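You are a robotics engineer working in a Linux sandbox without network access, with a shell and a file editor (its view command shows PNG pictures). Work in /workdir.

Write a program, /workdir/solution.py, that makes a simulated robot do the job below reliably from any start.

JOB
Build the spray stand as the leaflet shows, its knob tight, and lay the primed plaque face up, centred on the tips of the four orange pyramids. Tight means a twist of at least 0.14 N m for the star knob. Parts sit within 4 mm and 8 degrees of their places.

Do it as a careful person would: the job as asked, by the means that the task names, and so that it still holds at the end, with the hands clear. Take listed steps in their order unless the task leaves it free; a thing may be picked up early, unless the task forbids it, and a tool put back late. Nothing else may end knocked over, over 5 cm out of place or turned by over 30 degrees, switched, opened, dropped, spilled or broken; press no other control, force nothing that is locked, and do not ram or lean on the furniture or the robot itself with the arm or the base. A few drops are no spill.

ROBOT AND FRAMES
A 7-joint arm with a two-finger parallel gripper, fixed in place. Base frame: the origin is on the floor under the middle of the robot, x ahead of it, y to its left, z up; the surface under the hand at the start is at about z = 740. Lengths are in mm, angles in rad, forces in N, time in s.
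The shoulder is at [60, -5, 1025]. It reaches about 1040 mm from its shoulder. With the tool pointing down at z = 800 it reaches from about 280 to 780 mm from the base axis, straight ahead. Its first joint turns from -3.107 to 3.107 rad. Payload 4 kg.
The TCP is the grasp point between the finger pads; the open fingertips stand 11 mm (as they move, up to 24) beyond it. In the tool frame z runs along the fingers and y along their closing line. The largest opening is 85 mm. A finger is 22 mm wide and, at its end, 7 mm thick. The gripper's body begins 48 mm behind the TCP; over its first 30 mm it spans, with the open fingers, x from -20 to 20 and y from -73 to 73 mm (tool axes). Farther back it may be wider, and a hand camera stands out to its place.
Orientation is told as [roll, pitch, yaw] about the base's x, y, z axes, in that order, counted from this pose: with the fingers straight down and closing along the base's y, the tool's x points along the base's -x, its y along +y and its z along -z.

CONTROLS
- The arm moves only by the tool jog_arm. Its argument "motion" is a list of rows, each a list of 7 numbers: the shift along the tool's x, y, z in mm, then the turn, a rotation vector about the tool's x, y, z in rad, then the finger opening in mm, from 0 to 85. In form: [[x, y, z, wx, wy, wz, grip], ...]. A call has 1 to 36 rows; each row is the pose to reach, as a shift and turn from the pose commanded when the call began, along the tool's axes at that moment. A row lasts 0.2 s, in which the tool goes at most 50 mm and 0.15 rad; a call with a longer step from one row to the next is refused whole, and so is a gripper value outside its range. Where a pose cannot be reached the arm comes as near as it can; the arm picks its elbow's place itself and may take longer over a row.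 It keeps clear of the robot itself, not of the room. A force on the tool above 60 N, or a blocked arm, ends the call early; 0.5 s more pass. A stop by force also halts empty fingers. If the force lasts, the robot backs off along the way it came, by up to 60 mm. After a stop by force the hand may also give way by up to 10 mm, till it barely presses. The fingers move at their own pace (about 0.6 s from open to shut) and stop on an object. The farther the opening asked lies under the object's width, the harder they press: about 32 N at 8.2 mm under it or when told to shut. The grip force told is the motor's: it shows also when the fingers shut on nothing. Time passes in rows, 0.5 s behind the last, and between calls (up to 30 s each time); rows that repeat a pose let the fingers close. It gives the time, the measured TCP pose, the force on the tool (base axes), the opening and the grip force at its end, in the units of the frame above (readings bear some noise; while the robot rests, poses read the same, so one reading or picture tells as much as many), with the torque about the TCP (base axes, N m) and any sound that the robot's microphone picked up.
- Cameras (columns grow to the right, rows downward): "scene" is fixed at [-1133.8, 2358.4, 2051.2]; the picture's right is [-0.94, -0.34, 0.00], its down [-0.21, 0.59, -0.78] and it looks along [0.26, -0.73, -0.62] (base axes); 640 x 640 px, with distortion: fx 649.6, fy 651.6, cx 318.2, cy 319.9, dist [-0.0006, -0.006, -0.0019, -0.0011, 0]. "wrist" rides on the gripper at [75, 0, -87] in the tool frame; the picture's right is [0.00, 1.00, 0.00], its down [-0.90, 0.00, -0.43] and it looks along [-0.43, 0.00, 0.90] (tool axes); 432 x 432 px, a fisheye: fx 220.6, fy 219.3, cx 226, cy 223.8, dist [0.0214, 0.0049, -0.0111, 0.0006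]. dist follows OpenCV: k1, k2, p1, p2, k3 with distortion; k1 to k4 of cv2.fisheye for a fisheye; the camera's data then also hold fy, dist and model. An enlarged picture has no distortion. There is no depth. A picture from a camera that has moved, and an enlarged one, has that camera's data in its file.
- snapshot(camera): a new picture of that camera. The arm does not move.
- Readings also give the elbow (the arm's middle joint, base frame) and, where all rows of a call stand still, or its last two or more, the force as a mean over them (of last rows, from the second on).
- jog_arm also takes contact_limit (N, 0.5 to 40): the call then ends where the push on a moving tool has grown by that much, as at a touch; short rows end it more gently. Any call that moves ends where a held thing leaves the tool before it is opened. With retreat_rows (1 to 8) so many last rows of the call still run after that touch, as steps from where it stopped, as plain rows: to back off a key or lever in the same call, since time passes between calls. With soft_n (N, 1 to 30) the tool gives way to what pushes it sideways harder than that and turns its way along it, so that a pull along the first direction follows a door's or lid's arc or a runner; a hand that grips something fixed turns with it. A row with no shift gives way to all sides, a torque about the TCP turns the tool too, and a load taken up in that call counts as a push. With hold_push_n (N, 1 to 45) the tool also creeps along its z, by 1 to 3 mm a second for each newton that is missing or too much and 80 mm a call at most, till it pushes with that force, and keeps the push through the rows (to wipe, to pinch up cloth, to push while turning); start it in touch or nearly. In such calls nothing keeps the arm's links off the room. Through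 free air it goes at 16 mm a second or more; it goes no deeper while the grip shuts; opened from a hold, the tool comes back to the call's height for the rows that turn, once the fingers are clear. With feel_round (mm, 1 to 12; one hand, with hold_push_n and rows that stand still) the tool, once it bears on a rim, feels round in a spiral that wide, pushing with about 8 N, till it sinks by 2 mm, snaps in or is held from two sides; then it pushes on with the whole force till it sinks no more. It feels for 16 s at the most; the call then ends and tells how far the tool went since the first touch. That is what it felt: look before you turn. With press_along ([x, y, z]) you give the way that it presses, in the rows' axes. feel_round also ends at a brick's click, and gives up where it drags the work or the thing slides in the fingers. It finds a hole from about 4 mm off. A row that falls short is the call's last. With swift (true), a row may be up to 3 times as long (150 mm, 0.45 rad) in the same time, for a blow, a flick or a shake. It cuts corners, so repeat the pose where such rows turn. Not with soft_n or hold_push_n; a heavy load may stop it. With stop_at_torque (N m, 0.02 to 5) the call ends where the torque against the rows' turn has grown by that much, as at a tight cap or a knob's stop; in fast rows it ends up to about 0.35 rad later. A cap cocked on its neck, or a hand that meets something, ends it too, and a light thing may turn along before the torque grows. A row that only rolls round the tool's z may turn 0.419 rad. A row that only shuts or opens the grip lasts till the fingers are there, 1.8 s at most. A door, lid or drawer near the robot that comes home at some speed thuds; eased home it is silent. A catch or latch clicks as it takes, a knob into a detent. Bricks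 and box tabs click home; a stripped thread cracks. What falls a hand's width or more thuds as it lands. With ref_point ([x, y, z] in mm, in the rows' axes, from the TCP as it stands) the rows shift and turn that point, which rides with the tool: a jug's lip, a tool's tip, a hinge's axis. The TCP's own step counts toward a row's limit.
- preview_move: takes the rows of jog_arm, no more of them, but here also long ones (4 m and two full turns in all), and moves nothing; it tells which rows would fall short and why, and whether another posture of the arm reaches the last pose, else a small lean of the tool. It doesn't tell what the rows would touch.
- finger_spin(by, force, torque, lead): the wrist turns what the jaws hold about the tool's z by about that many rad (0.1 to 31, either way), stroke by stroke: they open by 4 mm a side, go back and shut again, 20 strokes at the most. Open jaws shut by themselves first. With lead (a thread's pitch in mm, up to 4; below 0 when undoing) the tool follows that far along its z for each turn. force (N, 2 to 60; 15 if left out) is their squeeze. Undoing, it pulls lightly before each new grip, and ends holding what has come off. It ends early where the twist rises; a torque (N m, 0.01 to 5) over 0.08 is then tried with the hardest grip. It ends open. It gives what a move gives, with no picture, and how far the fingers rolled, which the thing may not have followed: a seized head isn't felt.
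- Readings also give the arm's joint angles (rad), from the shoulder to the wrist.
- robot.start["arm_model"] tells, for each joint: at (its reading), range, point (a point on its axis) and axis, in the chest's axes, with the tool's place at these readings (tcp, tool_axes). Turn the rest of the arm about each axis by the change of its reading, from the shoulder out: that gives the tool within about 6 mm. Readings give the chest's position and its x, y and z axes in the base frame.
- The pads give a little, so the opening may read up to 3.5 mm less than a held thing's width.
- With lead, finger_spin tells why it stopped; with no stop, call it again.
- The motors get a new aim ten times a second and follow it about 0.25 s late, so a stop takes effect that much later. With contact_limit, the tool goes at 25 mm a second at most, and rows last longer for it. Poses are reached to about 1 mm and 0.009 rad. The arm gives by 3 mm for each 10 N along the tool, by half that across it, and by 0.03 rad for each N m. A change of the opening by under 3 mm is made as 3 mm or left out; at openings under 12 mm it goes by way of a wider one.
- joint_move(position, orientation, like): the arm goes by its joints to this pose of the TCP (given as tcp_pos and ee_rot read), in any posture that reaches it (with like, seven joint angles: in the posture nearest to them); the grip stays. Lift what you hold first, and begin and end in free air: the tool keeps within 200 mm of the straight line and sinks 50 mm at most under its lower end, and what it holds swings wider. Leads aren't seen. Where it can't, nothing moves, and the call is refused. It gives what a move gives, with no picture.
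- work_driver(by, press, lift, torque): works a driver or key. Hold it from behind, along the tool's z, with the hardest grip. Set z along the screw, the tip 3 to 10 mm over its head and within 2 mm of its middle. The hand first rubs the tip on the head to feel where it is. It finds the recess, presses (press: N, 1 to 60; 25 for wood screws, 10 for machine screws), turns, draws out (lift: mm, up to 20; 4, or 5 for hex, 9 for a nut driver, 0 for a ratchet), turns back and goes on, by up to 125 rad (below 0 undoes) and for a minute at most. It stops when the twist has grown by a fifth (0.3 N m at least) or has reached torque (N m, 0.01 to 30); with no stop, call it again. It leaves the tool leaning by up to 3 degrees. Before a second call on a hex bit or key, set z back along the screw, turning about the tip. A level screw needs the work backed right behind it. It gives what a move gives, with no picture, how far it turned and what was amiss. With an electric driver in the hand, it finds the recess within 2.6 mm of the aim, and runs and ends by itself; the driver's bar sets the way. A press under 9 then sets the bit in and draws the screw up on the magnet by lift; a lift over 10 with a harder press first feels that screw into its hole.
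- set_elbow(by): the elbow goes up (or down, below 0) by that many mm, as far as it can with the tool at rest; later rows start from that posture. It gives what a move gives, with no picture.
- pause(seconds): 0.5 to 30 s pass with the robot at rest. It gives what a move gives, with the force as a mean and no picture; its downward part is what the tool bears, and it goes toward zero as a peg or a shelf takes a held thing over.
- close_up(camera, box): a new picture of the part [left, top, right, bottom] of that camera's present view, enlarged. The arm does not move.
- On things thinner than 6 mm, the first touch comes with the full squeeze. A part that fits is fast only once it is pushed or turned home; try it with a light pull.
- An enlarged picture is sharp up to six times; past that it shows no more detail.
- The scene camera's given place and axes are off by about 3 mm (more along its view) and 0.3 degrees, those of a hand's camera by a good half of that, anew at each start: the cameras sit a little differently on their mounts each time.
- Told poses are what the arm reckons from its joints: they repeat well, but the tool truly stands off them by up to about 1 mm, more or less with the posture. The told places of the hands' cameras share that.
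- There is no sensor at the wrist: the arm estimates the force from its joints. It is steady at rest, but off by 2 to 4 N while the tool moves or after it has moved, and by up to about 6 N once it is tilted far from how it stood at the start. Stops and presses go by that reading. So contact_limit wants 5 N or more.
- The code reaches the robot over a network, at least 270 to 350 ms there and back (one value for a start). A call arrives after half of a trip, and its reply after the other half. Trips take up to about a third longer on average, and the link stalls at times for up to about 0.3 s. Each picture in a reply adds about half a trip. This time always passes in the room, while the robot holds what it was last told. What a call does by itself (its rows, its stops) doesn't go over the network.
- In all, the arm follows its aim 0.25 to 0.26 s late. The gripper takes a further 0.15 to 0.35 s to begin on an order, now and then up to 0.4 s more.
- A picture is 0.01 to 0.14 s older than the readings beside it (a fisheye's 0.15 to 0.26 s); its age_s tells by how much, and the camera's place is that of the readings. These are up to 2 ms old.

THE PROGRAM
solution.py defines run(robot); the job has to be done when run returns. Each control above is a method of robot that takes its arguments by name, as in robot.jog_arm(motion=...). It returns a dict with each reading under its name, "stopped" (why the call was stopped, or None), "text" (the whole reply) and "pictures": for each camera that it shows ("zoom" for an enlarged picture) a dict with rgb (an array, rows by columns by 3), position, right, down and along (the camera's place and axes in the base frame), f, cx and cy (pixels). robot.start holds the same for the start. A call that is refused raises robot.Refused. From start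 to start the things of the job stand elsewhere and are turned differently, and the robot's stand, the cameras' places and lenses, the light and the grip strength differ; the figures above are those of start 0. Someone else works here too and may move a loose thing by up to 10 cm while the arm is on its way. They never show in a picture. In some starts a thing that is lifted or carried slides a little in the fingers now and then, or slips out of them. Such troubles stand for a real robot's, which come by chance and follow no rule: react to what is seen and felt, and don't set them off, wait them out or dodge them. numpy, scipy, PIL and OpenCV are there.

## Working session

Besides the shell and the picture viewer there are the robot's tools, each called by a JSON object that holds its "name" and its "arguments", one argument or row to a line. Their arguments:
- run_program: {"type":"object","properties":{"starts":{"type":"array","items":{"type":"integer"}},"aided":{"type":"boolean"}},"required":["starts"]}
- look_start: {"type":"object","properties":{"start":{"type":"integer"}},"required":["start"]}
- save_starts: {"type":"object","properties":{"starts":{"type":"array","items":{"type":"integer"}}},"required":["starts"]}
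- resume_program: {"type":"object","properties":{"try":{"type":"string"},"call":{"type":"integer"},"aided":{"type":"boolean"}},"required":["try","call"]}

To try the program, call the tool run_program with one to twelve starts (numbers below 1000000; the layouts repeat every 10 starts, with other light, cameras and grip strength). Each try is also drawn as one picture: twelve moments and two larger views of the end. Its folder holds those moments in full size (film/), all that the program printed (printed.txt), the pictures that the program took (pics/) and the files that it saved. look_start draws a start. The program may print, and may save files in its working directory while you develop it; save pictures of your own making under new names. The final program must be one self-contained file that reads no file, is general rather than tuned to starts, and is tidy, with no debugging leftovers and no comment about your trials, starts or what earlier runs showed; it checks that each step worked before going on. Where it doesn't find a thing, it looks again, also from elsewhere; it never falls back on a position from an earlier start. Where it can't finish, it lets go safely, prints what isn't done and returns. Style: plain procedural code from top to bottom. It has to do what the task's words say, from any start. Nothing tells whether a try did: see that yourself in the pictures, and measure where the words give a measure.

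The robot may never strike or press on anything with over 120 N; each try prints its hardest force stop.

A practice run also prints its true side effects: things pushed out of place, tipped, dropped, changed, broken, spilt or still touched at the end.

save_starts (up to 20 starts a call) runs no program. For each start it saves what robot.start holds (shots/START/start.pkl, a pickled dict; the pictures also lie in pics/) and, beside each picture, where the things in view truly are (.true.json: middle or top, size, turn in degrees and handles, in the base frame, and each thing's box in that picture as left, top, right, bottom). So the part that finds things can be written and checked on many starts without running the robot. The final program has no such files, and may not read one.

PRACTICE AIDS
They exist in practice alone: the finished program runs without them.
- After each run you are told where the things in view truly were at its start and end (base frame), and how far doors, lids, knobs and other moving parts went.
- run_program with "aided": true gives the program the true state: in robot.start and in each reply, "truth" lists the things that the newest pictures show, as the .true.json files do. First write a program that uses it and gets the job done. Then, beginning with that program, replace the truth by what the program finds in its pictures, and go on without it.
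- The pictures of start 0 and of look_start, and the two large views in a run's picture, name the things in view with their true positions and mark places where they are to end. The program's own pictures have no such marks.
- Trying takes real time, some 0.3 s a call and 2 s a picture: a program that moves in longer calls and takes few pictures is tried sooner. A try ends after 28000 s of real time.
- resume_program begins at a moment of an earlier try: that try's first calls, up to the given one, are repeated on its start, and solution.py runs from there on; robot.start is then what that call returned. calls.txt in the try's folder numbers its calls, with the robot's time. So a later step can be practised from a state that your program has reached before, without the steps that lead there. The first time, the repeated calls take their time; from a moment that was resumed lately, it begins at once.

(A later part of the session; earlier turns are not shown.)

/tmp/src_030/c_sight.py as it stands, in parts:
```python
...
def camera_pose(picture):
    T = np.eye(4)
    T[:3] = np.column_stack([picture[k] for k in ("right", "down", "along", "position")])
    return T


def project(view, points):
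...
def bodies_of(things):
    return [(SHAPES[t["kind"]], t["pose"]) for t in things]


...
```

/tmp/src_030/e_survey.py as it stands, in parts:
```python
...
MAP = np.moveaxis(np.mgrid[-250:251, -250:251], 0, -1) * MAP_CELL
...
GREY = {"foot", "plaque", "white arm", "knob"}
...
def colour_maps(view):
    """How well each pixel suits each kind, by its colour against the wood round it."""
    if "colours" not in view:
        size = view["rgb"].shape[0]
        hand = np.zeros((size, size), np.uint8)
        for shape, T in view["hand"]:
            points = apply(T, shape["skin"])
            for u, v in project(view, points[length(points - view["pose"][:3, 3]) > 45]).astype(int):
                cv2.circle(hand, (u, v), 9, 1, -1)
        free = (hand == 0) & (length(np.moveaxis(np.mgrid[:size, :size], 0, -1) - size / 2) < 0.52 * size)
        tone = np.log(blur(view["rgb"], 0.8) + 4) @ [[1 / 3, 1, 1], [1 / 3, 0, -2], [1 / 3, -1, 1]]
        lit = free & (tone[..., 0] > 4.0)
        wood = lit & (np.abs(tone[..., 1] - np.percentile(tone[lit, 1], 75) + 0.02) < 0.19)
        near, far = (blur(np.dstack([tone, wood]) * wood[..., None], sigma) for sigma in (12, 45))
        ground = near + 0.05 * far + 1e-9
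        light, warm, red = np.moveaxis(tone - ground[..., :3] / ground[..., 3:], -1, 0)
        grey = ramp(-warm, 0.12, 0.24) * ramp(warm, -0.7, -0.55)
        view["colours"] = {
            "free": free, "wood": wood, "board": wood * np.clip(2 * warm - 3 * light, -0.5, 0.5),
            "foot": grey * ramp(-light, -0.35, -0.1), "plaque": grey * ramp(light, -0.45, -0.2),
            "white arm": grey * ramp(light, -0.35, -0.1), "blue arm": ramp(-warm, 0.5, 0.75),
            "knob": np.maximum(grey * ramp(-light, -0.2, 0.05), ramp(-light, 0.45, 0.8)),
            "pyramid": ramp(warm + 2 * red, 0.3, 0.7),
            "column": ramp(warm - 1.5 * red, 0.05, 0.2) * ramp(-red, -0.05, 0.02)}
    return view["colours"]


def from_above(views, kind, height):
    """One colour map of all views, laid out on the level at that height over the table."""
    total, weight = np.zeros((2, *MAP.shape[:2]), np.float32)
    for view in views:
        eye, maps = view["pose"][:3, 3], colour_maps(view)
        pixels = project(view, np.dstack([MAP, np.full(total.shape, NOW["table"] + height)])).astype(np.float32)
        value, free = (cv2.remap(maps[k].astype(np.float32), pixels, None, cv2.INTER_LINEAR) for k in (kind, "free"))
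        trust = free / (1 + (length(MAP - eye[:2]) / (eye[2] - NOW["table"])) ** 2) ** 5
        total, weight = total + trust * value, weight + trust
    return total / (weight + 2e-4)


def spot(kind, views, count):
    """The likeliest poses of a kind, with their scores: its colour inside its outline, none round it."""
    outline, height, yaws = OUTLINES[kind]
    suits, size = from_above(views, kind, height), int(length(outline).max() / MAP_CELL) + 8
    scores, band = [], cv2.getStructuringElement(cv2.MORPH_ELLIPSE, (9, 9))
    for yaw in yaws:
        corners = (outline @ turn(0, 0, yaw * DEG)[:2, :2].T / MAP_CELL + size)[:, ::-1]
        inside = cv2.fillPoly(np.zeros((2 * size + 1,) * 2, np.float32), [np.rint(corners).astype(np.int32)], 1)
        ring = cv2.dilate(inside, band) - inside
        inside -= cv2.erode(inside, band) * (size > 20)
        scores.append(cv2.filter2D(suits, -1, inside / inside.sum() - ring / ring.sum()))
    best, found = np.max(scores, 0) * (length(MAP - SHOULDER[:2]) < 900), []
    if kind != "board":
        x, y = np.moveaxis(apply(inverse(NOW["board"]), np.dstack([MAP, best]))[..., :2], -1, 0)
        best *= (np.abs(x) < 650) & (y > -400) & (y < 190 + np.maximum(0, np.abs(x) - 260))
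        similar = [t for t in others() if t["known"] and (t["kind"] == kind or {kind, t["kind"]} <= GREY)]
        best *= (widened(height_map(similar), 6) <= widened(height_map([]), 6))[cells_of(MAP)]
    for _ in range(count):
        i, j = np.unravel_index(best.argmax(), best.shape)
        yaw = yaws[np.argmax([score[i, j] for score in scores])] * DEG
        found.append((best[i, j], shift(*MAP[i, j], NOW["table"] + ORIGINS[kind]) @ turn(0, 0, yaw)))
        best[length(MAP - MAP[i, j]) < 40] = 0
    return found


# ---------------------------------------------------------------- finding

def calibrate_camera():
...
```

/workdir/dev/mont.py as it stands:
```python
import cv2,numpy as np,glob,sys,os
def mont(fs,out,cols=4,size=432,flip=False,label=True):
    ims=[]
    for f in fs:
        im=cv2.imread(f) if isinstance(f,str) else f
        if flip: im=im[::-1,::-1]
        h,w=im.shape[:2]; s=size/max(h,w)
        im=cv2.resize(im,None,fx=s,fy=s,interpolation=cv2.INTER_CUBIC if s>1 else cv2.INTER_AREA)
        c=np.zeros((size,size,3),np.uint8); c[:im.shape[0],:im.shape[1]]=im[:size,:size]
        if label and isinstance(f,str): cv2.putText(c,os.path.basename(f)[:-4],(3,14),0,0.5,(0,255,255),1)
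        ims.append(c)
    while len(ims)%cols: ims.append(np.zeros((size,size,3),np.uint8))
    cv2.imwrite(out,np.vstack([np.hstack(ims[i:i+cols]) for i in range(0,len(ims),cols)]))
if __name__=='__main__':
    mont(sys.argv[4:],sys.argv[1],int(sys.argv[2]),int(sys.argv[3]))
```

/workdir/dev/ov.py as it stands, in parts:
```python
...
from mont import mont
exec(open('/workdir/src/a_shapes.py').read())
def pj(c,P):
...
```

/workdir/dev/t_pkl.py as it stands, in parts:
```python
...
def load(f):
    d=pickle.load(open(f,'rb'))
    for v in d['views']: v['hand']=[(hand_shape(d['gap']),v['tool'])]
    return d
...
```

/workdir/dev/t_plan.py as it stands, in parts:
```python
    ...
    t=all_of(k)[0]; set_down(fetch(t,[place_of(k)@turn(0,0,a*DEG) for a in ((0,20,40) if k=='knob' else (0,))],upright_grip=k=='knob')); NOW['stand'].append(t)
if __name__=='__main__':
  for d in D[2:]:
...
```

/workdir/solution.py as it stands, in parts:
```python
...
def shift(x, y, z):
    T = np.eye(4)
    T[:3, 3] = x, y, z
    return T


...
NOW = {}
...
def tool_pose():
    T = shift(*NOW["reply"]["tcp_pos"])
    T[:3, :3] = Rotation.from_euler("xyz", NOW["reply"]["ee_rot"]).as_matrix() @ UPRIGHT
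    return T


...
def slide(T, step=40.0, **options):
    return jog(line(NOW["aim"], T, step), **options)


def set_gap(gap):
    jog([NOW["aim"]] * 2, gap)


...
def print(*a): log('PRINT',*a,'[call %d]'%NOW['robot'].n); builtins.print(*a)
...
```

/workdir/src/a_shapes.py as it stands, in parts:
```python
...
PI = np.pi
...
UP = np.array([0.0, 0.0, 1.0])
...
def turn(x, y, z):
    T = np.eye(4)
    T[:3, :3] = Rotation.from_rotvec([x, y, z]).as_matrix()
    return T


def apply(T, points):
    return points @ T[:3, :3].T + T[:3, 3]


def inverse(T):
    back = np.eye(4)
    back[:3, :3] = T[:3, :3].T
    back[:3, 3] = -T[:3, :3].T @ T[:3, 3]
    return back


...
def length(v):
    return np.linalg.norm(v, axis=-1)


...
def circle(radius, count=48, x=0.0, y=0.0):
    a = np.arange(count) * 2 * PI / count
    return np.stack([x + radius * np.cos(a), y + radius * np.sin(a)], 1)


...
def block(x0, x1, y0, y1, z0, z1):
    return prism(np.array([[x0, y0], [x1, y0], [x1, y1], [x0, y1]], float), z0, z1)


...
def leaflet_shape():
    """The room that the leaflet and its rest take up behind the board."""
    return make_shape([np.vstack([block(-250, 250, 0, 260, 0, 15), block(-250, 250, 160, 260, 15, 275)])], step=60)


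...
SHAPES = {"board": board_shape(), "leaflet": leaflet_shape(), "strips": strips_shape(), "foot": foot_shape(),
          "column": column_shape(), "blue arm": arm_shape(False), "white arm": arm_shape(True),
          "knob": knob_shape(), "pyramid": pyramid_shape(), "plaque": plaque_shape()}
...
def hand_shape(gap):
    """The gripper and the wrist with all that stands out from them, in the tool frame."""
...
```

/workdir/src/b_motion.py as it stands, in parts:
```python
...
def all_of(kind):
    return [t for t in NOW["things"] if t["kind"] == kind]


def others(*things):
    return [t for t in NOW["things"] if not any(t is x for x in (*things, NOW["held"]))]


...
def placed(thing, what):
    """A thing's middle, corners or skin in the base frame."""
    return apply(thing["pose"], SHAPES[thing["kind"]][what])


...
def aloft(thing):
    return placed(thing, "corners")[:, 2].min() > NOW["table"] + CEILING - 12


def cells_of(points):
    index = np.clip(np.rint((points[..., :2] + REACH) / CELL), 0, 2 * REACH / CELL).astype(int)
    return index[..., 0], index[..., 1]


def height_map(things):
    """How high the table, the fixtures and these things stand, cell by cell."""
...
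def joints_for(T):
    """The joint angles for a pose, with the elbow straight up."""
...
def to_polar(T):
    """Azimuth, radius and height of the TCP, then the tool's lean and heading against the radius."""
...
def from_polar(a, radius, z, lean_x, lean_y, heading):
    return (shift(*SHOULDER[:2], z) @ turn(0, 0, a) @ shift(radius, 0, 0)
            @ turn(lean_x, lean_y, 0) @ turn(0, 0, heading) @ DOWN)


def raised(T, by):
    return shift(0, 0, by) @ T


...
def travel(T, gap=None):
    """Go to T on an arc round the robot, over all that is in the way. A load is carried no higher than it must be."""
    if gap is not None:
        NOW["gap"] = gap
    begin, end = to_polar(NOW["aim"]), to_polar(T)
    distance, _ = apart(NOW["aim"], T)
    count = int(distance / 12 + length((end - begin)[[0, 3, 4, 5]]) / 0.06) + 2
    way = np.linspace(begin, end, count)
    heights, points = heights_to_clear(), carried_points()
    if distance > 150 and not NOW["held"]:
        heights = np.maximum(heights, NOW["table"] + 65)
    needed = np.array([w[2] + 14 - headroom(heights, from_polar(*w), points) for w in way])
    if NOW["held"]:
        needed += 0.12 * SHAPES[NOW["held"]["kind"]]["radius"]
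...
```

View /tmp/v.png

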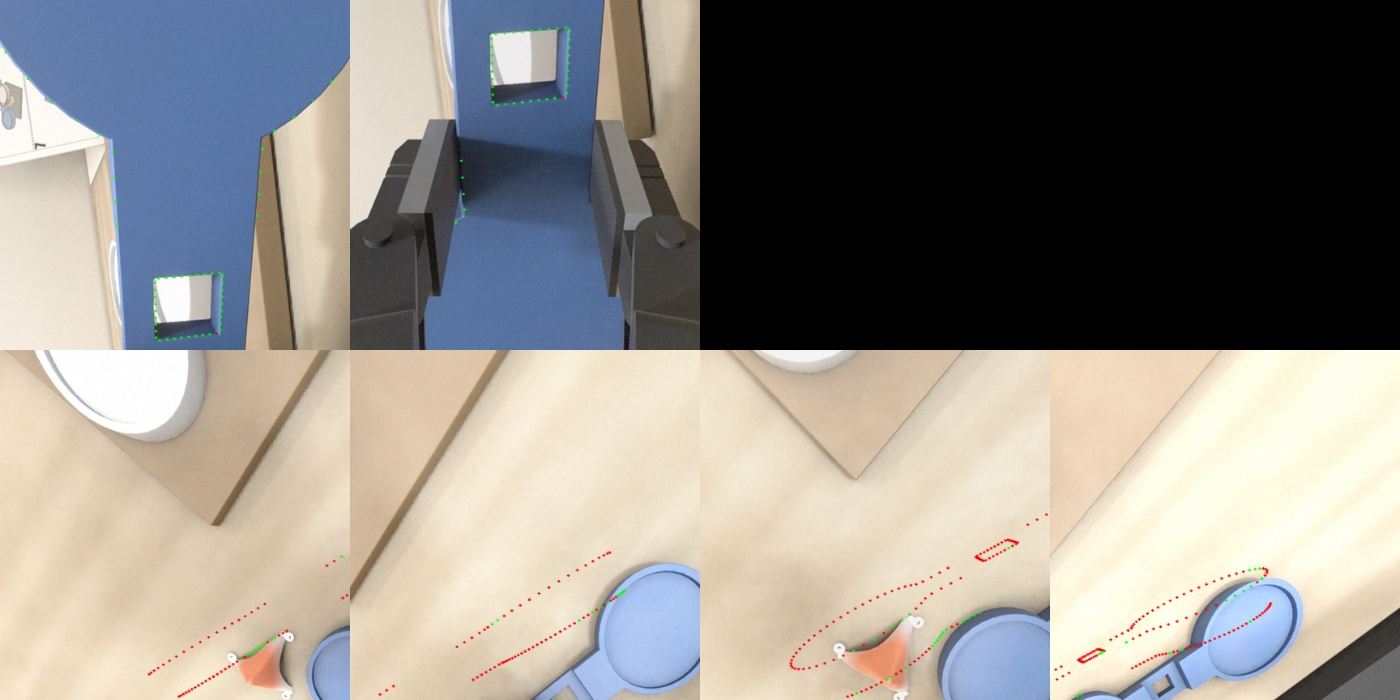

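```bash
cd /workdir && cat src/*.py > solution.py && cat >> solution.py <<'E'

def run(robot):
    NOW.update(robot=robot, reply=robot.start, gap=0, held=None)
    NOW["aim"]=tool_pose()
    def shot(tag):
        r=robot.snapshot(camera="wrist"); cv2.imwrite(tag+'.png',r['pictures']['wrist']['rgb'][...,::-1])
        print(tag,[(t['centre'],t.get('tilt')) for t in r.get('truth',[]) if 'blue' in t['name']],r['tcp_pos'])
    shot('a'); set_gap(51); shot('b'); robot.pause(seconds=1); shot('c')
    for k in 'def':
        slide(NOW["aim"] @ shift(0, 0, -15), 15); shot(k)
E
```

```text
(no output)
```

{"name": "resume_program", "arguments": {
  "try": "031_start51",
  "call": 188,
  "aided": true
}}

```text
start 51: the program crashed; ended at 355 s after 1 calls; force stops 0; side effects: ss lower is still touched; picture: runs/032_start51/film.png
truly, at the start (base frame, mm): square column middle [416.0, -354.0, 765.0], turned -171.0 degrees; blue cross arm middle [627.0, 205.0, 765.0], turned 0.0 degrees; white cross arm middle [627.0, 320.0, 771.0], turned 0.0 degrees; orange pyramid middle [552.0, 108.0, 778.0], turned 120.0 degrees; orange pyramid middle [512.0, -47.0, 778.0], turned -174.0 degrees; orange pyramid middle [709.0, -222.0, 778.0], turned 15.0 degrees; orange pyramid middle [747.0, -63.0, 778.0], turned -157.0 degrees; primed plaque middle [672.0, -360.0, 784.0], turned -90.0 degrees; star knob middle [436.0, -277.0, 749.0], turned 95.0 degrees; stand foot middle [627.0, -50.0, 807.0], turned -90.0 degrees; spray kit board middle [627.0, -50.0, 757.0], turned -90.0 degrees
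truly, at the end (base frame, mm): square column middle [627.0, -49.0, 790.0], turned 135.0 degrees; blue cross arm middle [410.0, 329.0, 783.0], turned -112.0 degrees; white cross arm middle [627.0, 320.0, 771.0], turned 0.0 degrees; orange pyramid middle [552.0, 108.0, 778.0], turned 120.0 degrees; orange pyramid middle [392.0, 426.0, 764.0], turned -75.0 degrees; orange pyramid middle [709.0, -222.0, 778.0], turned 15.0 degrees; orange pyramid middle [383.0, -425.0, 764.0], turned 90.0 degrees; primed plaque middle [672.0, -360.0, 784.0], turned -90.0 degrees; star knob middle [436.0, -277.0, 749.0], turned 95.0 degrees; clamp bar middle [567.0, 338.0, 410.0], turned -90.0 degrees
Traceback (most recent call last):
  File "solution.py", line 1706, in run
    shot('a'); set_gap(51); shot('b'); robot.pause(seconds=1); shot('c')
    ~~~~^^^^^
  File "solution.py", line 1705, in shot
    print(tag,[(t['centre'],t.get('tilt')) for t in r.get('truth',[]) if 'blue' in t['name']],r['tcp_pos'])
                                                                                              ~^^^^^^^^^^^
KeyError: 'tcp_pos'
```

```bash
cd /workdir && sed -i "s/,r\['tcp_pos'\])$/)/" solution.py && tail -5 solution.py
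```

```text
        r=robot.snapshot(camera="wrist"); cv2.imwrite(tag+'.png',r['pictures']['wrist']['rgb'][...,::-1])
        print(tag,[(t['centre'],t.get('tilt')) for t in r.get('truth',[]) if 'blue' in t['name']])
    shot('a'); set_gap(51); shot('b'); robot.pause(seconds=1); shot('c')
    for k in 'def':
        slide(NOW["aim"] @ shift(0, 0, -15), 15); shot(k)
```

{"name": "resume_program", "arguments": {
  "try": "031_start51",
  "call": 188,
  "aided": true
}}

```text
start 51: the program ran to its end; ended at 364 s after 11 calls; force stops 0; side effects: none; picture: runs/033_start51/film.png
truly, at the start (base frame, mm): square column middle [416.0, -354.0, 765.0], turned -171.0 degrees; blue cross arm middle [627.0, 205.0, 765.0], turned 0.0 degrees; white cross arm middle [627.0, 320.0, 771.0], turned 0.0 degrees; orange pyramid middle [552.0, 108.0, 778.0], turned 120.0 degrees; orange pyramid middle [512.0, -47.0, 778.0], turned -174.0 degrees; orange pyramid middle [709.0, -222.0, 778.0], turned 15.0 degrees; orange pyramid middle [747.0, -63.0, 778.0], turned -157.0 degrees; primed plaque middle [672.0, -360.0, 784.0], turned -90.0 degrees; star knob middle [436.0, -277.0, 749.0], turned 95.0 degrees; stand foot middle [627.0, -50.0, 807.0], turned -90.0 degrees; spray kit board middle [627.0, -50.0, 757.0], turned -90.0 degrees
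truly, at the end (base frame, mm): square column middle [627.0, -49.0, 790.0], turned 135.0 degrees; blue cross arm middle [406.0, 331.0, 782.0], turned -112.0 degrees; white cross arm middle [627.0, 320.0, 771.0], turned 0.0 degrees; orange pyramid middle [552.0, 108.0, 778.0], turned 120.0 degrees; orange pyramid middle [392.0, 426.0, 764.0], turned -75.0 degrees; orange pyramid middle [709.0, -222.0, 778.0], turned 15.0 degrees; orange pyramid middle [383.0, -425.0, 764.0], turned 90.0 degrees; primed plaque middle [672.0, -360.0, 784.0], turned -90.0 degrees; star knob middle [436.0, -277.0, 749.0], turned 95.0 degrees; clamp bar middle [567.0, 338.0, 410.0], turned -90.0 degrees
a [([410.0, 329.0, 783.0], 95)]
b [([406.0, 331.0, 782.0], 90)]
c [([406.0, 331.0, 782.0], 90)]
d [([406.0, 331.0, 782.0], 90)]
e [([406.0, 331.0, 782.0], 90)]
f [([406.0, 331.0, 782.0], 90)]
```

```bash
cd /workdir && cat > /tmp/t_tr.py <<'E'
exec(open('/workdir/dev/lib.py').read())
from scipy.spatial import cKDTree
NOW.update(pickle.load(open('runs/030_start51/state_slip_over_post_172.pkl','rb')))
h=pickle.load(open('runs/031_start51/v002_hold_blue_arm.pkl','rb')); v=pickle.load(open('runs/031_start51/v003_locate_blue_arm.pkl','rb'))
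tool=raised(h['views'][0]['tool'],-27); arm=all_of('blue arm')[0]; arm['pose']=raised(h['T'],-27)
NOW.update(reply={'finger_gap':51},gap=51,aim=tool@shift(0,0,-45),held=None)
print(to_polar(NOW['aim']),[to_polar(x['tool']) for x in v['views']][::2])
tree=cKDTree(placed(arm,'skin'))
def jog(poses,gap=None,**o):
    for T in poses: print(T[:3,3].round(),'z',T[:3,2],'d %.0f'%tree.query(apply(T,hand_shape(51)['skin']))[0].min(),joints_for(T))
    NOW['aim']=poses[-1]
travel(v['views'][0]['tool'])
E
python3 /tmp/t_tr.py
```

```text
[  0.9  484.39 805.88  -1.18  -0.33  -2.86] [array([  0.93, 421.59, 944.4 ,   0.  ,   0.  ,  -1.76]), array([  0.89, 552.72, 943.5 ,   0.  ,   0.  ,  -1.71])]
[362. 379. 836.] z [ 0.87 -0.36 -0.34] d 47 [1.5  1.06 0.   1.67 1.13 1.38 1.97]
[362. 379. 867.] z [ 0.87 -0.36 -0.34] d 55 [1.5  1.   0.   1.68 1.12 1.4  2.02]
[362. 379. 867.] z [ 0.87 -0.36 -0.34] d 55 [1.5  1.   0.   1.68 1.12 1.4  2.02]
[359. 377. 867.] z [ 0.85 -0.35 -0.4 ] d 59 [1.49 0.95 0.   1.71 1.1  1.35 2.1 ]
[356. 375. 867.] z [ 0.82 -0.34 -0.45] d 63 [1.48 0.91 0.   1.73 1.08 1.3  2.18]
[354. 373. 867.] z [ 0.8  -0.33 -0.5 ] d 66 [1.47 0.87 0.   1.75 1.06 1.25 2.26]
[351. 371. 867.] z [ 0.77 -0.32 -0.55] d 69 [1.46 0.83 0.   1.77 1.03 1.2  2.35]
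[349. 370. 867.] z [ 0.74 -0.3  -0.6 ] d 71 [1.44 0.79 0.   1.79 1.   1.16 2.44]
[346. 368. 867.] z [ 0.7  -0.29 -0.65] d 70 [1.42 0.76 0.   1.8  0.97 1.11 2.54]
[344. 366. 867.] z [ 0.67 -0.27 -0.69] d 70 [1.4  0.72 0.   1.82 0.93 1.06 2.64]
[341. 364. 867.] z [ 0.63 -0.25 -0.74] d 70 [1.38 0.69 0.   1.83 0.89 1.02 2.75]
[339. 362. 867.] z [ 0.59 -0.24 -0.78] d 70 [1.35 0.66 0.   1.84 0.85 0.98 2.86]
[336. 360. 873.] z [ 0.54 -0.22 -0.81] d 75 [1.32 0.62 0.   1.84 0.79 0.95 2.99]
[334. 358. 880.] z [ 0.5  -0.2  -0.85] d 81 [1.29 0.58 0.   1.85 0.73 0.93 3.13]
[331. 356. 887.] z [ 0.45 -0.18 -0.88] d 87 [ 1.26  0.54  0.    1.84  0.66  0.91 -3.  ]
[329. 354. 894.] z [ 0.4  -0.16 -0.9 ] d 93 [ 1.22  0.51  0.    1.84  0.58  0.9  -2.85]
[326. 352. 900.] z [ 0.35 -0.14 -0.93] d 99 [ 1.19  0.48  0.    1.83  0.5   0.9  -2.7 ]
[324. 350. 907.] z [ 0.3  -0.12 -0.95] d 105 [ 1.15  0.45  0.    1.82  0.42  0.9  -2.55]
[321. 348. 914.] z [ 0.24 -0.1  -0.97] d 110 [ 1.11  0.43  0.    1.81  0.34  0.91 -2.39]
[319. 346. 921.] z [ 0.19 -0.07 -0.98] d 115 [ 1.07  0.41  0.    1.8   0.26  0.92 -2.24]
[317. 344. 928.] z [ 0.13 -0.05 -0.99] d 120 [ 1.03  0.4   0.    1.78  0.18  0.95 -2.1 ]
[314. 342. 934.] z [ 0.08 -0.03 -1.  ] d 125 [ 0.99  0.38  0.    1.77  0.1   0.98 -1.95]
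[312. 340. 941.] z [ 0.02 -0.01 -1.  ] d 130 [ 0.95  0.38  0.    1.75  0.03  1.01 -1.82]
[310. 339. 944.] z [-0.01  0.   -1.  ] d 133 [ 0.93  0.37  0.    1.74 -0.01  1.03 -1.75]
[310. 339. 944.] z [-0.01  0.   -1.  ] d 133 [ 0.93  0.37  0.    1.74 -0.01  1.03 -1.75]
[310. 339. 944.] z [-0.01  0.   -1.  ] d 133 [ 0.93  0.37  0.    1.74 -0.01  1.03 -1.75]
```

```bash
cd /workdir && python3 - <<'E'
p='src/b_motion.py'; s=open(p).read()
s=s.replace("""    begin, end = to_polar(NOW["aim"]), to_polar(T)
    distance, _""","""    begin = to_polar(NOW["aim"])
    end = min((to_polar(T) + [0, 0, 0, 0, 0, turns * 2 * PI] for turns in (0, 1, -1)),
              key=lambda e: max(abs(joints_for(from_polar(*w))[6]) for w in np.linspace(begin, e, 30)))
    distance, _""")
open(p,'w').write(s)
E
python3 /tmp/t_tr.py | awk 'NR%5==0' | cut -c1-120; for r in runs/01[5-7]_* runs/020_* runs/022_* runs/030_*; do grep -H -A1 "SLIP" $r/log.txt 2>/dev/null | grep -v "^--" | sed 's/stopped in //; s/: the held.*//; s/log.txt.//' | paste - - | cut -c1-170; done; python3 -c "
import pickle; s=pickle.load(open('shots/0/start.pkl','rb')); print([j['range'] for j in s['arm_model']['joints']] if 'joints' in s['arm_model'] else s['arm_model'])" 2>&1 | cut -c1-600
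```

```text
[361. 378. 867.] z [ 0.86 -0.36 -0.36] d 56 [1.5  0.98 0.   1.69 1.12 1.38 1.93]
[355. 374. 867.] z [ 0.81 -0.34 -0.47] d 60 [1.48 0.9  0.   1.74 1.07 1.28 1.47]
[350. 371. 867.] z [ 0.76 -0.31 -0.58] d 63 [1.45 0.82 0.   1.78 1.02 1.18 1.03]
[345. 367. 867.] z [ 0.69 -0.28 -0.67] d 66 [1.41 0.74 0.   1.81 0.95 1.09 0.61]
[340. 363. 867.] z [ 0.61 -0.25 -0.75] d 69 [1.36 0.67 0.   1.83 0.87 1.   0.21]
[335. 359. 876.] z [ 0.52 -0.21 -0.83] d 78 [ 1.31  0.6   0.    1.85  0.76  0.94 -0.15]
[330. 355. 890.] z [ 0.43 -0.17 -0.89] d 87 [ 1.24  0.52  0.    1.84  0.62  0.9  -0.47]
[325. 351. 904.] z [ 0.32 -0.13 -0.94] d 90 [ 1.17  0.46  0.    1.83  0.46  0.9  -0.78]
[320. 347. 917.] z [ 0.22 -0.09 -0.97] d 98 [ 1.09  0.42  0.    1.81  0.3   0.91 -1.09]
[315. 343. 931.] z [ 0.11 -0.04 -0.99] d 113 [ 1.01  0.39  0.    1.78  0.14  0.96 -1.41]
[310. 339. 944.] z [-0.01  0.   -1.  ] d 133 [ 0.93  0.37  0.    1.74 -0.01  1.03 -1.75]
runs/020_start36/  361 SLIP at [439.5, -387.2, 844.1] gap 0.0 row 8	runs/020_start36/  363 PRINT Setback: the white arm slipped in the fingers. [call 195]
runs/030_start51/  248 SLIP at [628.0, -49.7, 915.3] gap 23.6 row 17	runs/030_start51/  252 PRINT Setback: the blue arm slipped in the fingers. [call 135]
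runs/030_start59/  217 SLIP at [593.5, -394.5, 829.9] gap 0.0 row 7	runs/030_start59/  219 PRINT Setback: the pyramid slipped in the fingers. [call 113]
runs/030_start59/  295 SLIP at [441.6, -515.0, 901.9] gap 0.0 row 19	runs/030_start59/  300 PRINT Setback: the blue arm slipped in the fingers. [call 155]
{'at': [0.01152, 0.44314, 0.68504, 1.51093, -0.28606, 1.2898, -2.43596], 'range': [[-3.05433, 3.05433], [-2.19911, 2.19911], [-3.05433, 3.05433], [0.03491, 2.53073], [-3.05433, 3.05433], [-2.04204, 2.04204], [-3.05433, 3.05433]], 'point': [[60.0, 0.0, -128.4], [60.1, -5.4, 0.0], [150.3, -10.7, 190.1], [244.1, -4.7, 378.4], [400.2, -129.6, 318.8], [477.7, -195.5, 289.4], [477.8, -195.3, 122.0]], 'axis': [[0.0, 0.0, 1.0], [-0.0116, 0.9999, 0.0], [-0.4288, -0.005, -0.9034], [0.5626, 0.781, -0.2713], [-0.7313, 0.6231, 0.2774], [0.6485, 0.7612, -0.0002], [0.0001, 0.0001, 1.0]], 'slides': [False, Fa
```

```bash
cd /workdir && grep -n "DROP plaque" -A14 runs/023_start41/log.txt | grep -v "  jog" | cut -c1-170 | head -16; ls runs/023_start41/pics | grep wrist.png | tr '\n' ' ' | cut -c1-1500; echo; ls runs/023_start41/state*; cat runs/023_start41/pics/$(ls runs/023_start41/pics | grep wrist.json | tail -1); ls runs/023_start41/pics | tail -3
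```

```text
254: 1078 DROP plaque [641.2 -86.2 907.0 | yaw -89.9 tilt 0.4] row 20 of 24
255- 1082 PRINT Setback: the plaque slipped in the fingers. [call 429]
256- 1082 ==== STEP put_down [] after call 429
258- 1093 v064_locate_plaque share 0.24 [625.7 -56.6 846.3 | yaw -85.9 tilt 63.1] d [-10.3  22.3  10.5] rot [49.2 39.2  3.4] n 4 9s
260- 1113 PRINT Setback: the arm stopped on its way: it fell short. [call 442]
262- 1117 PRINT Setback: the arm stopped on its way: it fell short. [call 443]
263- 1122 v065_locate_plaque share 0.24 [663.1 -108.9 816.4 | yaw -90.0 tilt 2.9] d [ 21.1 -23.3 -14.2] rot [-1.1 -3.1 -0.1] n 4 9s
264- 1141 v066_locate_plaque share 0.26 [619.2 -79.6 800.2 | yaw 89.0 tilt 14.8] d [-22.6   8.1  33.8] rot [ -3.   22.7 177.3] n 4 8s
265- 1161 spot plaque [('0.20', '[812.0 -204.0 775.1 | yaw 95.0 tilt 0.0]'), ('0.16', '[628.0 -124.0 775.1 | yaw 115.0 tilt 0.0]'), ('0.16', '[700.0 -220.0 775.1 | yaw 10
266- 1170 v067_locate_plaque share 0.25 [835.3 -189.8 800.2 | yaw -93.7 tilt 57.4] d [15.3 13.3 20.7] rot [-81.5 -15.6 151.1] n 5 11s
267- 1192 v068_locate_plaque share 0.25 [615.5 -102.3 811.5 | yaw 107.3 tilt 19.9] d [-13.8  24.6  35.9] rot [-17.6  -9.3  -7.6] n 4 9s
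268- 1209 v069_locate_plaque share 0.30 [701.3 -247.1 761.0 | yaw -78.4 tilt 9.5] d [  1.  -25.5 -14.2] rot [ -3.2  14.3 176. ] n 7 14s
169_wrist.png 172_wrist.png 174_wrist.png 185_wrist.png 187_wrist.png 190_wrist.png 229_wrist.png 231_wrist.png 233_wrist.png 251_wrist.png 253_wrist.png 255_wrist.png 266_wrist.png 268_wrist.png 271_wrist.png 572_wrist.png 574_wrist.png 576_wrist.png 618_wrist.png 620_wrist.png 622_wrist.png 663_wrist.png 665_wrist.png 667_wrist.png 798_wrist.png 800_wrist.png 802_wrist.png 822_wrist.png 824_wrist.png 826_wrist.png 

runs/023_start41/state_lay_plaque_417.pkl
runs/023_start41/state_screw_on_knob_254.pkl
runs/023_start41/state_set_pyramids_293.pkl
runs/023_start41/state_set_pyramids_522.pkl
runs/023_start41/state_set_pyramids_737.pkl
runs/023_start41/state_set_pyramids_741.pkl
runs/023_start41/state_set_pyramids_745.pkl
runs/023_start41/state_set_pyramids_749.pkl
runs/023_start41/state_set_pyramids_753.pkl
runs/023_start41/state_set_pyramids_757.pkl
runs/023_start41/state_set_pyramids_761.pkl
runs/023_start41/state_set_pyramids_765.pkl
runs/023_start41/state_set_pyramids_769.pkl
runs/023_start41/state_set_pyramids_773.pkl
runs/023_start41/state_slip_over_post_0.pkl
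runs/023_start41/state_slip_over_post_105.pkl
runs/023_start41/state_slip_over_post_179.pkl
runs/023_start41/state_slip_over_post_20.pkl
runs/023_start41/state_slip_over_post_205.pkl
runs/023_start41/state_slip_over_post_229.pkl
{"position": [555.2, -330.7, 1172.0], "right": [-0.5532, -0.8331, 0.0031], "down": [-0.8081, 0.5375, 0.2413], "along": [-0.2027, 0.131, -0.9705], "f": 220.6, "cx": 226.0, "cy": 223.8, "fy": 219.3, "dist": [0.0214, 0.0049, -0.0111, 0.0006], "model": "fisheye", "age_s": 0.25}895_zoom.png
897_zoom.json
897_zoom.png
```

```bash
cd /workdir && python3 - <<'E'
p='src/e_survey.py'; s=open(p).read()
old=s[s.index("def from_above("):s.index("def spot(")]
new='''def colour_at(views, kind, points, falloff):
    """How well the colour that the views show at a 2-D array of points suits a kind. Near views count more."""
    total, weight = np.zeros((2, *points.shape[:2]), np.float32)
    for view in views:
        eye, maps = view["pose"][:3, 3], colour_maps(view)
        pixels = project(view, points).astype(np.float32)
        value, free = (cv2.remap(maps[k].astype(np.float32), pixels, None, cv2.INTER_LINEAR) for k in (kind, "free"))
        trust = free / (1 + (length((points - eye)[..., :2]) / (eye[2] - NOW["table"])) ** 2) ** falloff
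        total, weight = total + trust * value, weight + trust
    return total / (weight + 2e-4)


def from_above(views, kind, height):
    """One colour map of all views, laid out on the level at that height over the table."""
    return colour_at(views, kind, np.dstack([MAP, np.full(MAP.shape[:2], NOW["table"] + height)]), 5)


'''
s=s.replace(old,new)
s=s.replace('''# ---------------------------------------------------------------- finding
''','''def spot_leaning(thing, views, count):
    """The likeliest poses of a large part that may lean on something: where all of it has its colour in all views."""
    kind, cell, size = thing["kind"], 6.0, np.array([120, 120, 44])
    shape, corner = SHAPES[kind], np.array([*placed(thing, "middle")[:2] - cell * size[:2] / 2, NOW["table"] - cell])
    grid = corner + cell * np.moveaxis(np.indices(size), 0, -1)
    suits = colour_at(views, "grey" if kind in GREY else kind, grid.reshape(size[0], -1, 3), 1).reshape(size)
    suits[grid[..., 2] < height_map([])[cells_of(grid)] - 2] = -1
    for other in others(thing):
        if other["known"]:
            index = np.rint((placed(other, "skin") - corner) / cell).astype(int)
            suits[tuple(np.clip(index, 0, size - 1).T)] = -1
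    rng = np.random.default_rng(0)
    points = 0.96 * (rng.permutation(shape["skin"])[:150] - shape["middle"])
    places = grid.reshape(-1, 3)[rng.choice(np.argsort(-suits, None)[:6000], 20000)]
    turns = Rotation.from_quat(rng.normal(size=(len(places), 4)))
    for spread in np.geomspace(24, 2, 24):
        index = np.rint((points @ turns.inv().as_matrix() + places[:, None] - corner) / cell).astype(int)
        scores = suits[tuple(np.moveaxis(np.clip(index, 0, size - 1), -1, 0))].mean(1)
        ranked = np.argsort(-scores)
        kinds = np.rint(np.hstack([places / 50, np.abs(turns.as_matrix()[:, :, 2]) * 2]))[ranked]
        best = ranked[np.sort(np.unique(kinds, axis=0, return_index=True)[1])[:100]]
        parents, jolt = np.repeat(best, 60), rng.normal(size=(len(best) * 60, 6)) * spread / 2
        jolt[::60] = 0
        places, turns = places[parents] + jolt[:, :3], Rotation.from_rotvec(jolt[:, 3:] / 80) * turns[parents]
    found = []
    for place, rotation, score in zip(places[::60], turns[::60], scores[best]):
        T = shift(*place) @ turn(*rotation.as_rotvec()) @ shift(*-shape["middle"])
        if all(length(apply(U, shape["middle"]) - place) > 40 or abs(U[:3, 2] @ T[:3, 2]) < 0.85 for _, U in found):
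            found.append((score, T))
    return found[:count]


# ---------------------------------------------------------------- finding
''')
s=s.replace('''"free": free, "wood": wood,''','''"free": free, "wood": wood, "grey": grey,''')
open(p,'w').write(s)
E
cat > /tmp/t_ln.py <<'E'
exec(open('/workdir/dev/lib.py').read())
import json
def load_views(run,nums):
    vs=[]
    for n in nums:
        v=json.load(open(f'{run}/pics/{n:03d}_wrist.json')); v['rgb']=cv2.imread(f'{run}/pics/{n:03d}_wrist.png')[...,::-1].copy()
        v['pose']=camera_pose(v); M=NOW['mount'].copy(); M[:3,3]=[75,0,-87]; tool=v['pose']@inverse(M); v['pose']=tool@NOW['mount']; v['hand']=[(hand_shape(48),tool)]; vs.append(v)
    return vs
def draw(vs,found,kind):
    ims=[]
    for v in vs:
        im=v['rgb'][...,::-1].copy()
        for (s,T),c in zip(found[:2],((0,255,0),(0,0,255))):
            for u,w in project(v,apply(T,SHAPES[kind]['edges'][::2,:3])): cv2.circle(im,(int(u),int(w)),0,c,-1)
        ims.append(im)
    return ims
if __name__=='__main__':
    run='runs/023_start41'
    NOW.update(pickle.load(open(run+'/state_lay_plaque_417.pkl','rb')))
    t=all_of('plaque')[0]; t['pose']=shift(641,-86,850); t['known']=False
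    for nums in ([572,574,576],[572,574,576,618,620,622,663,665,667]):
        vs=load_views(run,nums); t0=time.time(); found=spot_leaning(t,vs,3); print(time.time()-t0)
        for s,T in found: print('%.2f'%s,apply(T,SHAPES['plaque']['middle']),T[:3,2])
    ims=draw(vs,found,'plaque'); cv2.imwrite('/tmp/v.png',np.vstack([np.hstack(ims[:3]),np.hstack(ims[3:6]),np.hstack([np.uint8(255*colour_maps(v)['grey'][...,None].repeat(3,2)) for v in vs[:3]])]))
E
python3 /tmp/t_ln.py
```

```text
2.5344529151916504
0.97 [805.77  -8.8  896.22] [0.74 0.02 0.67]
0.96 [761.3  -21.61 940.36] [ 0.75 -0.1   0.65]
0.95 [ 725.16 -178.31 1076.96] [-0.97 -0.23  0.01]
3.6912295818328857
0.96 [802.65   1.07 900.82] [-0.65 -0.07 -0.75]
0.95 [ 727.16 -189.31 1069.46] [0.97 0.24 0.02]
0.95 [773.86 -20.73 926.45] [ 0.69 -0.04  0.72]
```

View /tmp/v.png

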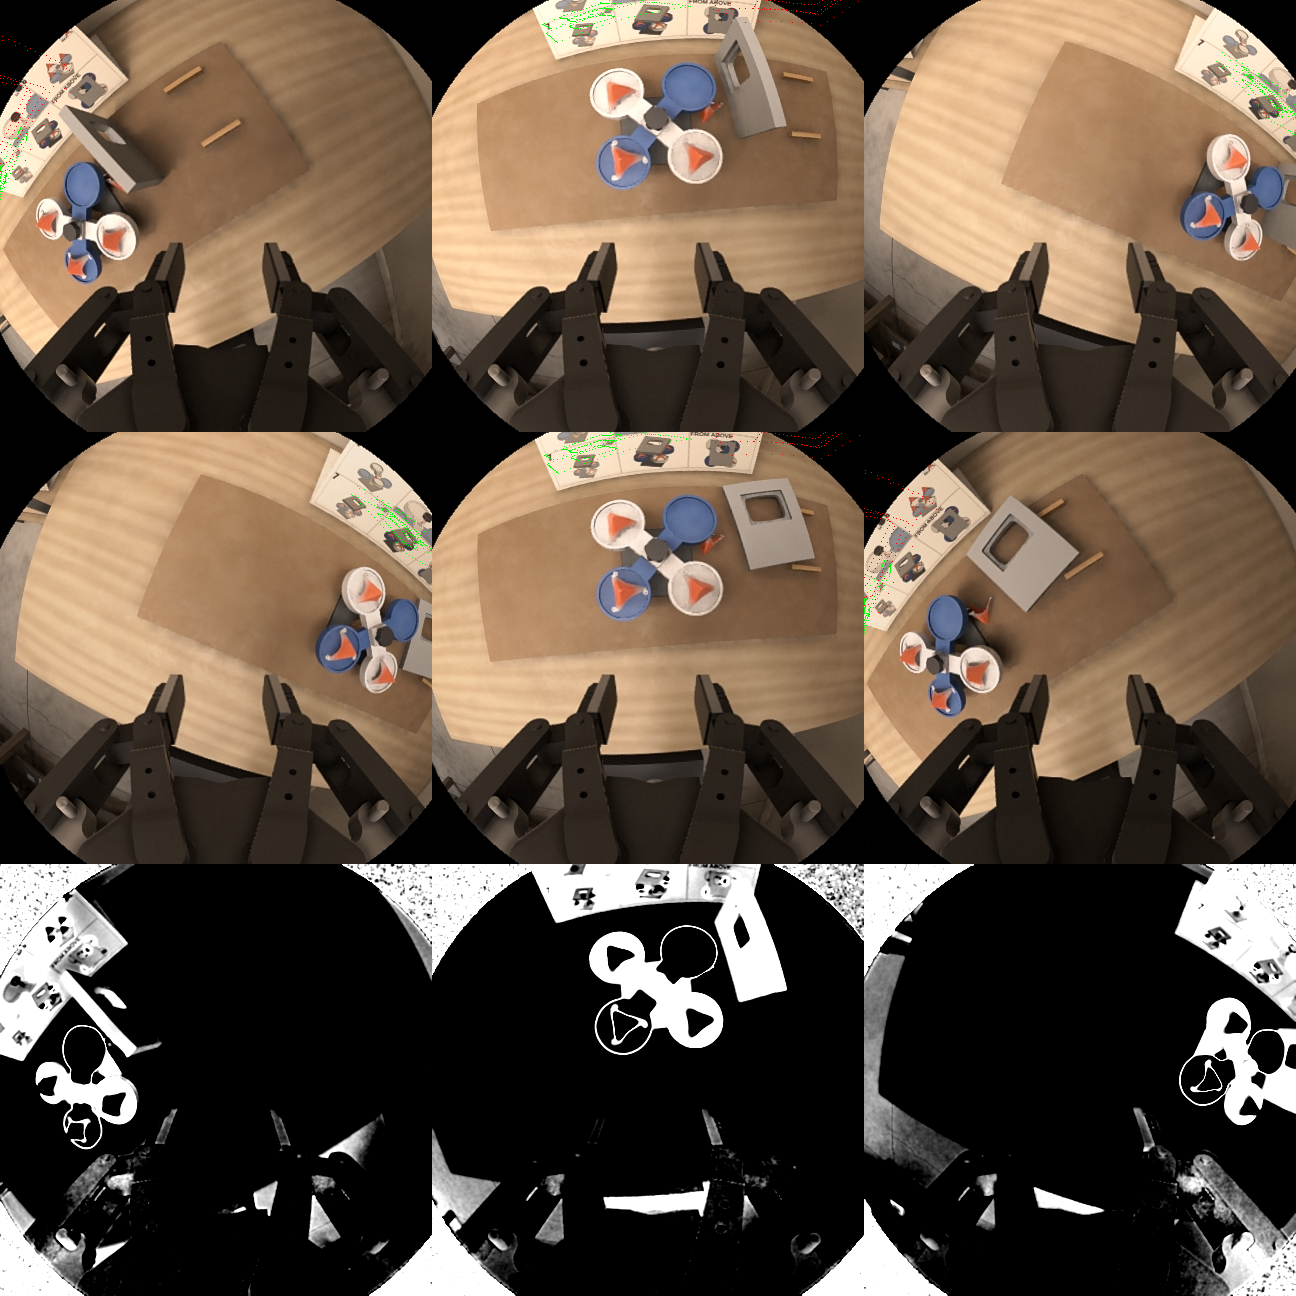

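```bash
cd /workdir && python3 - <<'E'
p='src/e_survey.py'; s=open(p).read()
old=s[s.index("def colour_at("):s.index("def spot(")]
new='''def colour_at(view, points, *names):
    pixels = project(view, points).astype(np.float32)
    return [cv2.remap(colour_maps(view)[name].astype(np.float32), pixels, None, cv2.INTER_LINEAR) for name in names]


def from_above(views, kind, height):
    """One colour map of all views, laid out on the level at that height over the table."""
    total, weight = np.zeros((2, *MAP.shape[:2]), np.float32)
    for view in views:
        eye = view["pose"][:3, 3]
        value, free = colour_at(view, np.dstack([MAP, np.full(total.shape, NOW["table"] + height)]), kind, "free")
        trust = free / (1 + (length(MAP - eye[:2]) / (eye[2] - NOW["table"])) ** 2) ** 5
        total, weight = total + trust * value, weight + trust
    return total / (weight + 2e-4)


'''
s=s.replace(old,new)
old=s[s.index("def spot_leaning("):s.index("# ---------------------------------------------------------------- finding")]
new='''def spot_leaning(thing, views, count):
    """The likeliest poses of a large part that may lean on something: where all views show its colour all over it."""
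    shape, cell, size = SHAPES[thing["kind"]], 6.0, np.array([120, 120, 48])
    corner = np.array([*placed(thing, "middle")[:2] - cell * size[:2] / 2, NOW["table"]])
    grid = (corner + cell * np.moveaxis(np.indices(size), 0, -1)).reshape(size[0], -1, 3)
    known, suits = [t for t in others(thing) if t["known"]], 0
    pale = bodies_of([t for t in NOW["fixtures"] + known if t["kind"] in ("leaflet", "white arm", "plaque")])
    for view in views:
        value, free = colour_at(dict(view, hand=view["hand"] + pale, colours=None), grid, thing["kind"], "free")
        suits += ((value - 0.3) * free).reshape(size) / len(views)
    levels = np.array([height_map([t for t in known if not aloft(t)]), height_map(known)])
    rng = np.random.default_rng(0)
    skin = rng.permutation(shape["skin"])[:200] - shape["middle"]
    places = grid.reshape(-1, 3)[rng.choice(np.argsort(-suits, None)[:6000], 20000)]
    turns, level = Rotation.from_quat(rng.normal(size=(len(places), 4))), rng.integers(2, size=len(places))
    for spread in np.geomspace(14, 1, 24):
        points = skin @ turns.inv().as_matrix() + places[:, None]
        rise = (levels[(level[:, None], *cells_of(points))] - points[..., 2]).max(1)[:, None] * UP
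        index = np.clip(np.rint((points + rise[:, None] - corner) / cell).astype(int), 0, size - 1)
        scores, places = suits[tuple(np.moveaxis(index, -1, 0))].mean(1), places + rise
        ranked = np.argsort(-scores)
        niches = np.rint(np.hstack([places / 50, 2 * np.abs(turns.apply(UP))]))[ranked]
        best = ranked[np.sort(np.unique(niches, axis=0, return_index=True)[1])[:80]]
        parents, jolt = np.repeat(best, 60), spread * rng.normal(size=(len(best) * 60, 6))
        jolt[::60] = 0
        places, turns = places[parents] + jolt[:, :3], Rotation.from_rotvec(jolt[:, 3:] / 80) * turns[parents]
        level = level[parents]
    found = []
    for place, rotation, score in zip(places[::60], turns[::60], scores[best]):
        T = shift(*place) @ turn(*rotation.as_rotvec()) @ shift(*-shape["middle"])
        if all(length(apply(U, shape["middle"]) - place) > 30 or abs(U[:3, 2] @ T[:3, 2]) < 0.85 for _, U in found):
            found.append((score, T))
    return found[:count]


'''
s=s.replace(old,new)
s=s.replace('''"free": free, "wood": wood, "grey": grey,''','''"free": free, "wood": wood,''').replace('''    if "colours" not in view:''','''    if not view.get("colours"):''')
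open(p,'w').write(s)
p='src/a_shapes.py'; s=open(p).read()
s=s.replace("block(-250, 250, 160, 260, 15, 275)])], step=60)","block(-250, 250, 160, 260, 15, 275)])], step=12)")
open(p,'w').write(s)
E
sed -i "s/for nums in (.*/for nums in ([798,800,802],[618,620,622,663,665,667],[572,574,576]):/; s/np.vstack(\[np.hstack(ims\[:3\]),np.hstack(ims\[3:6\]),/np.vstack([np.hstack(ims[:3]),/; s/\['grey'\]/['plaque']/" /tmp/t_ln.py; python3 /tmp/t_ln.py
```

```text
3.146488904953003
0.55 [ 451.56 -531.72  806.33] [ 0.83 -0.01 -0.55]
0.55 [ 451.44 -585.13  805.77] [ 0.83 -0.01 -0.56]
0.55 [ 450.25 -631.36  806.64] [ 0.84 -0.04 -0.54]
3.540447950363159
0.48 [ 708.24 -279.09  780.84] [-0.09 -0.14 -0.99]
0.42 [ 652.91 -268.35  834.76] [ 0.85 -0.17  0.5 ]
0.40 [ 699.57 -237.46  828.38] [ 0.35 -0.93 -0.06]
2.9737794399261475
0.29 [ 675.59 -191.22  836.67] [ 0.44 -0.67  0.59]
0.27 [ 687.98 -214.33  820.2 ] [ 0.19 -0.62  0.76]
0.27 [ 705.94 -178.61  824.57] [ 0.24 -0.86  0.44]
```

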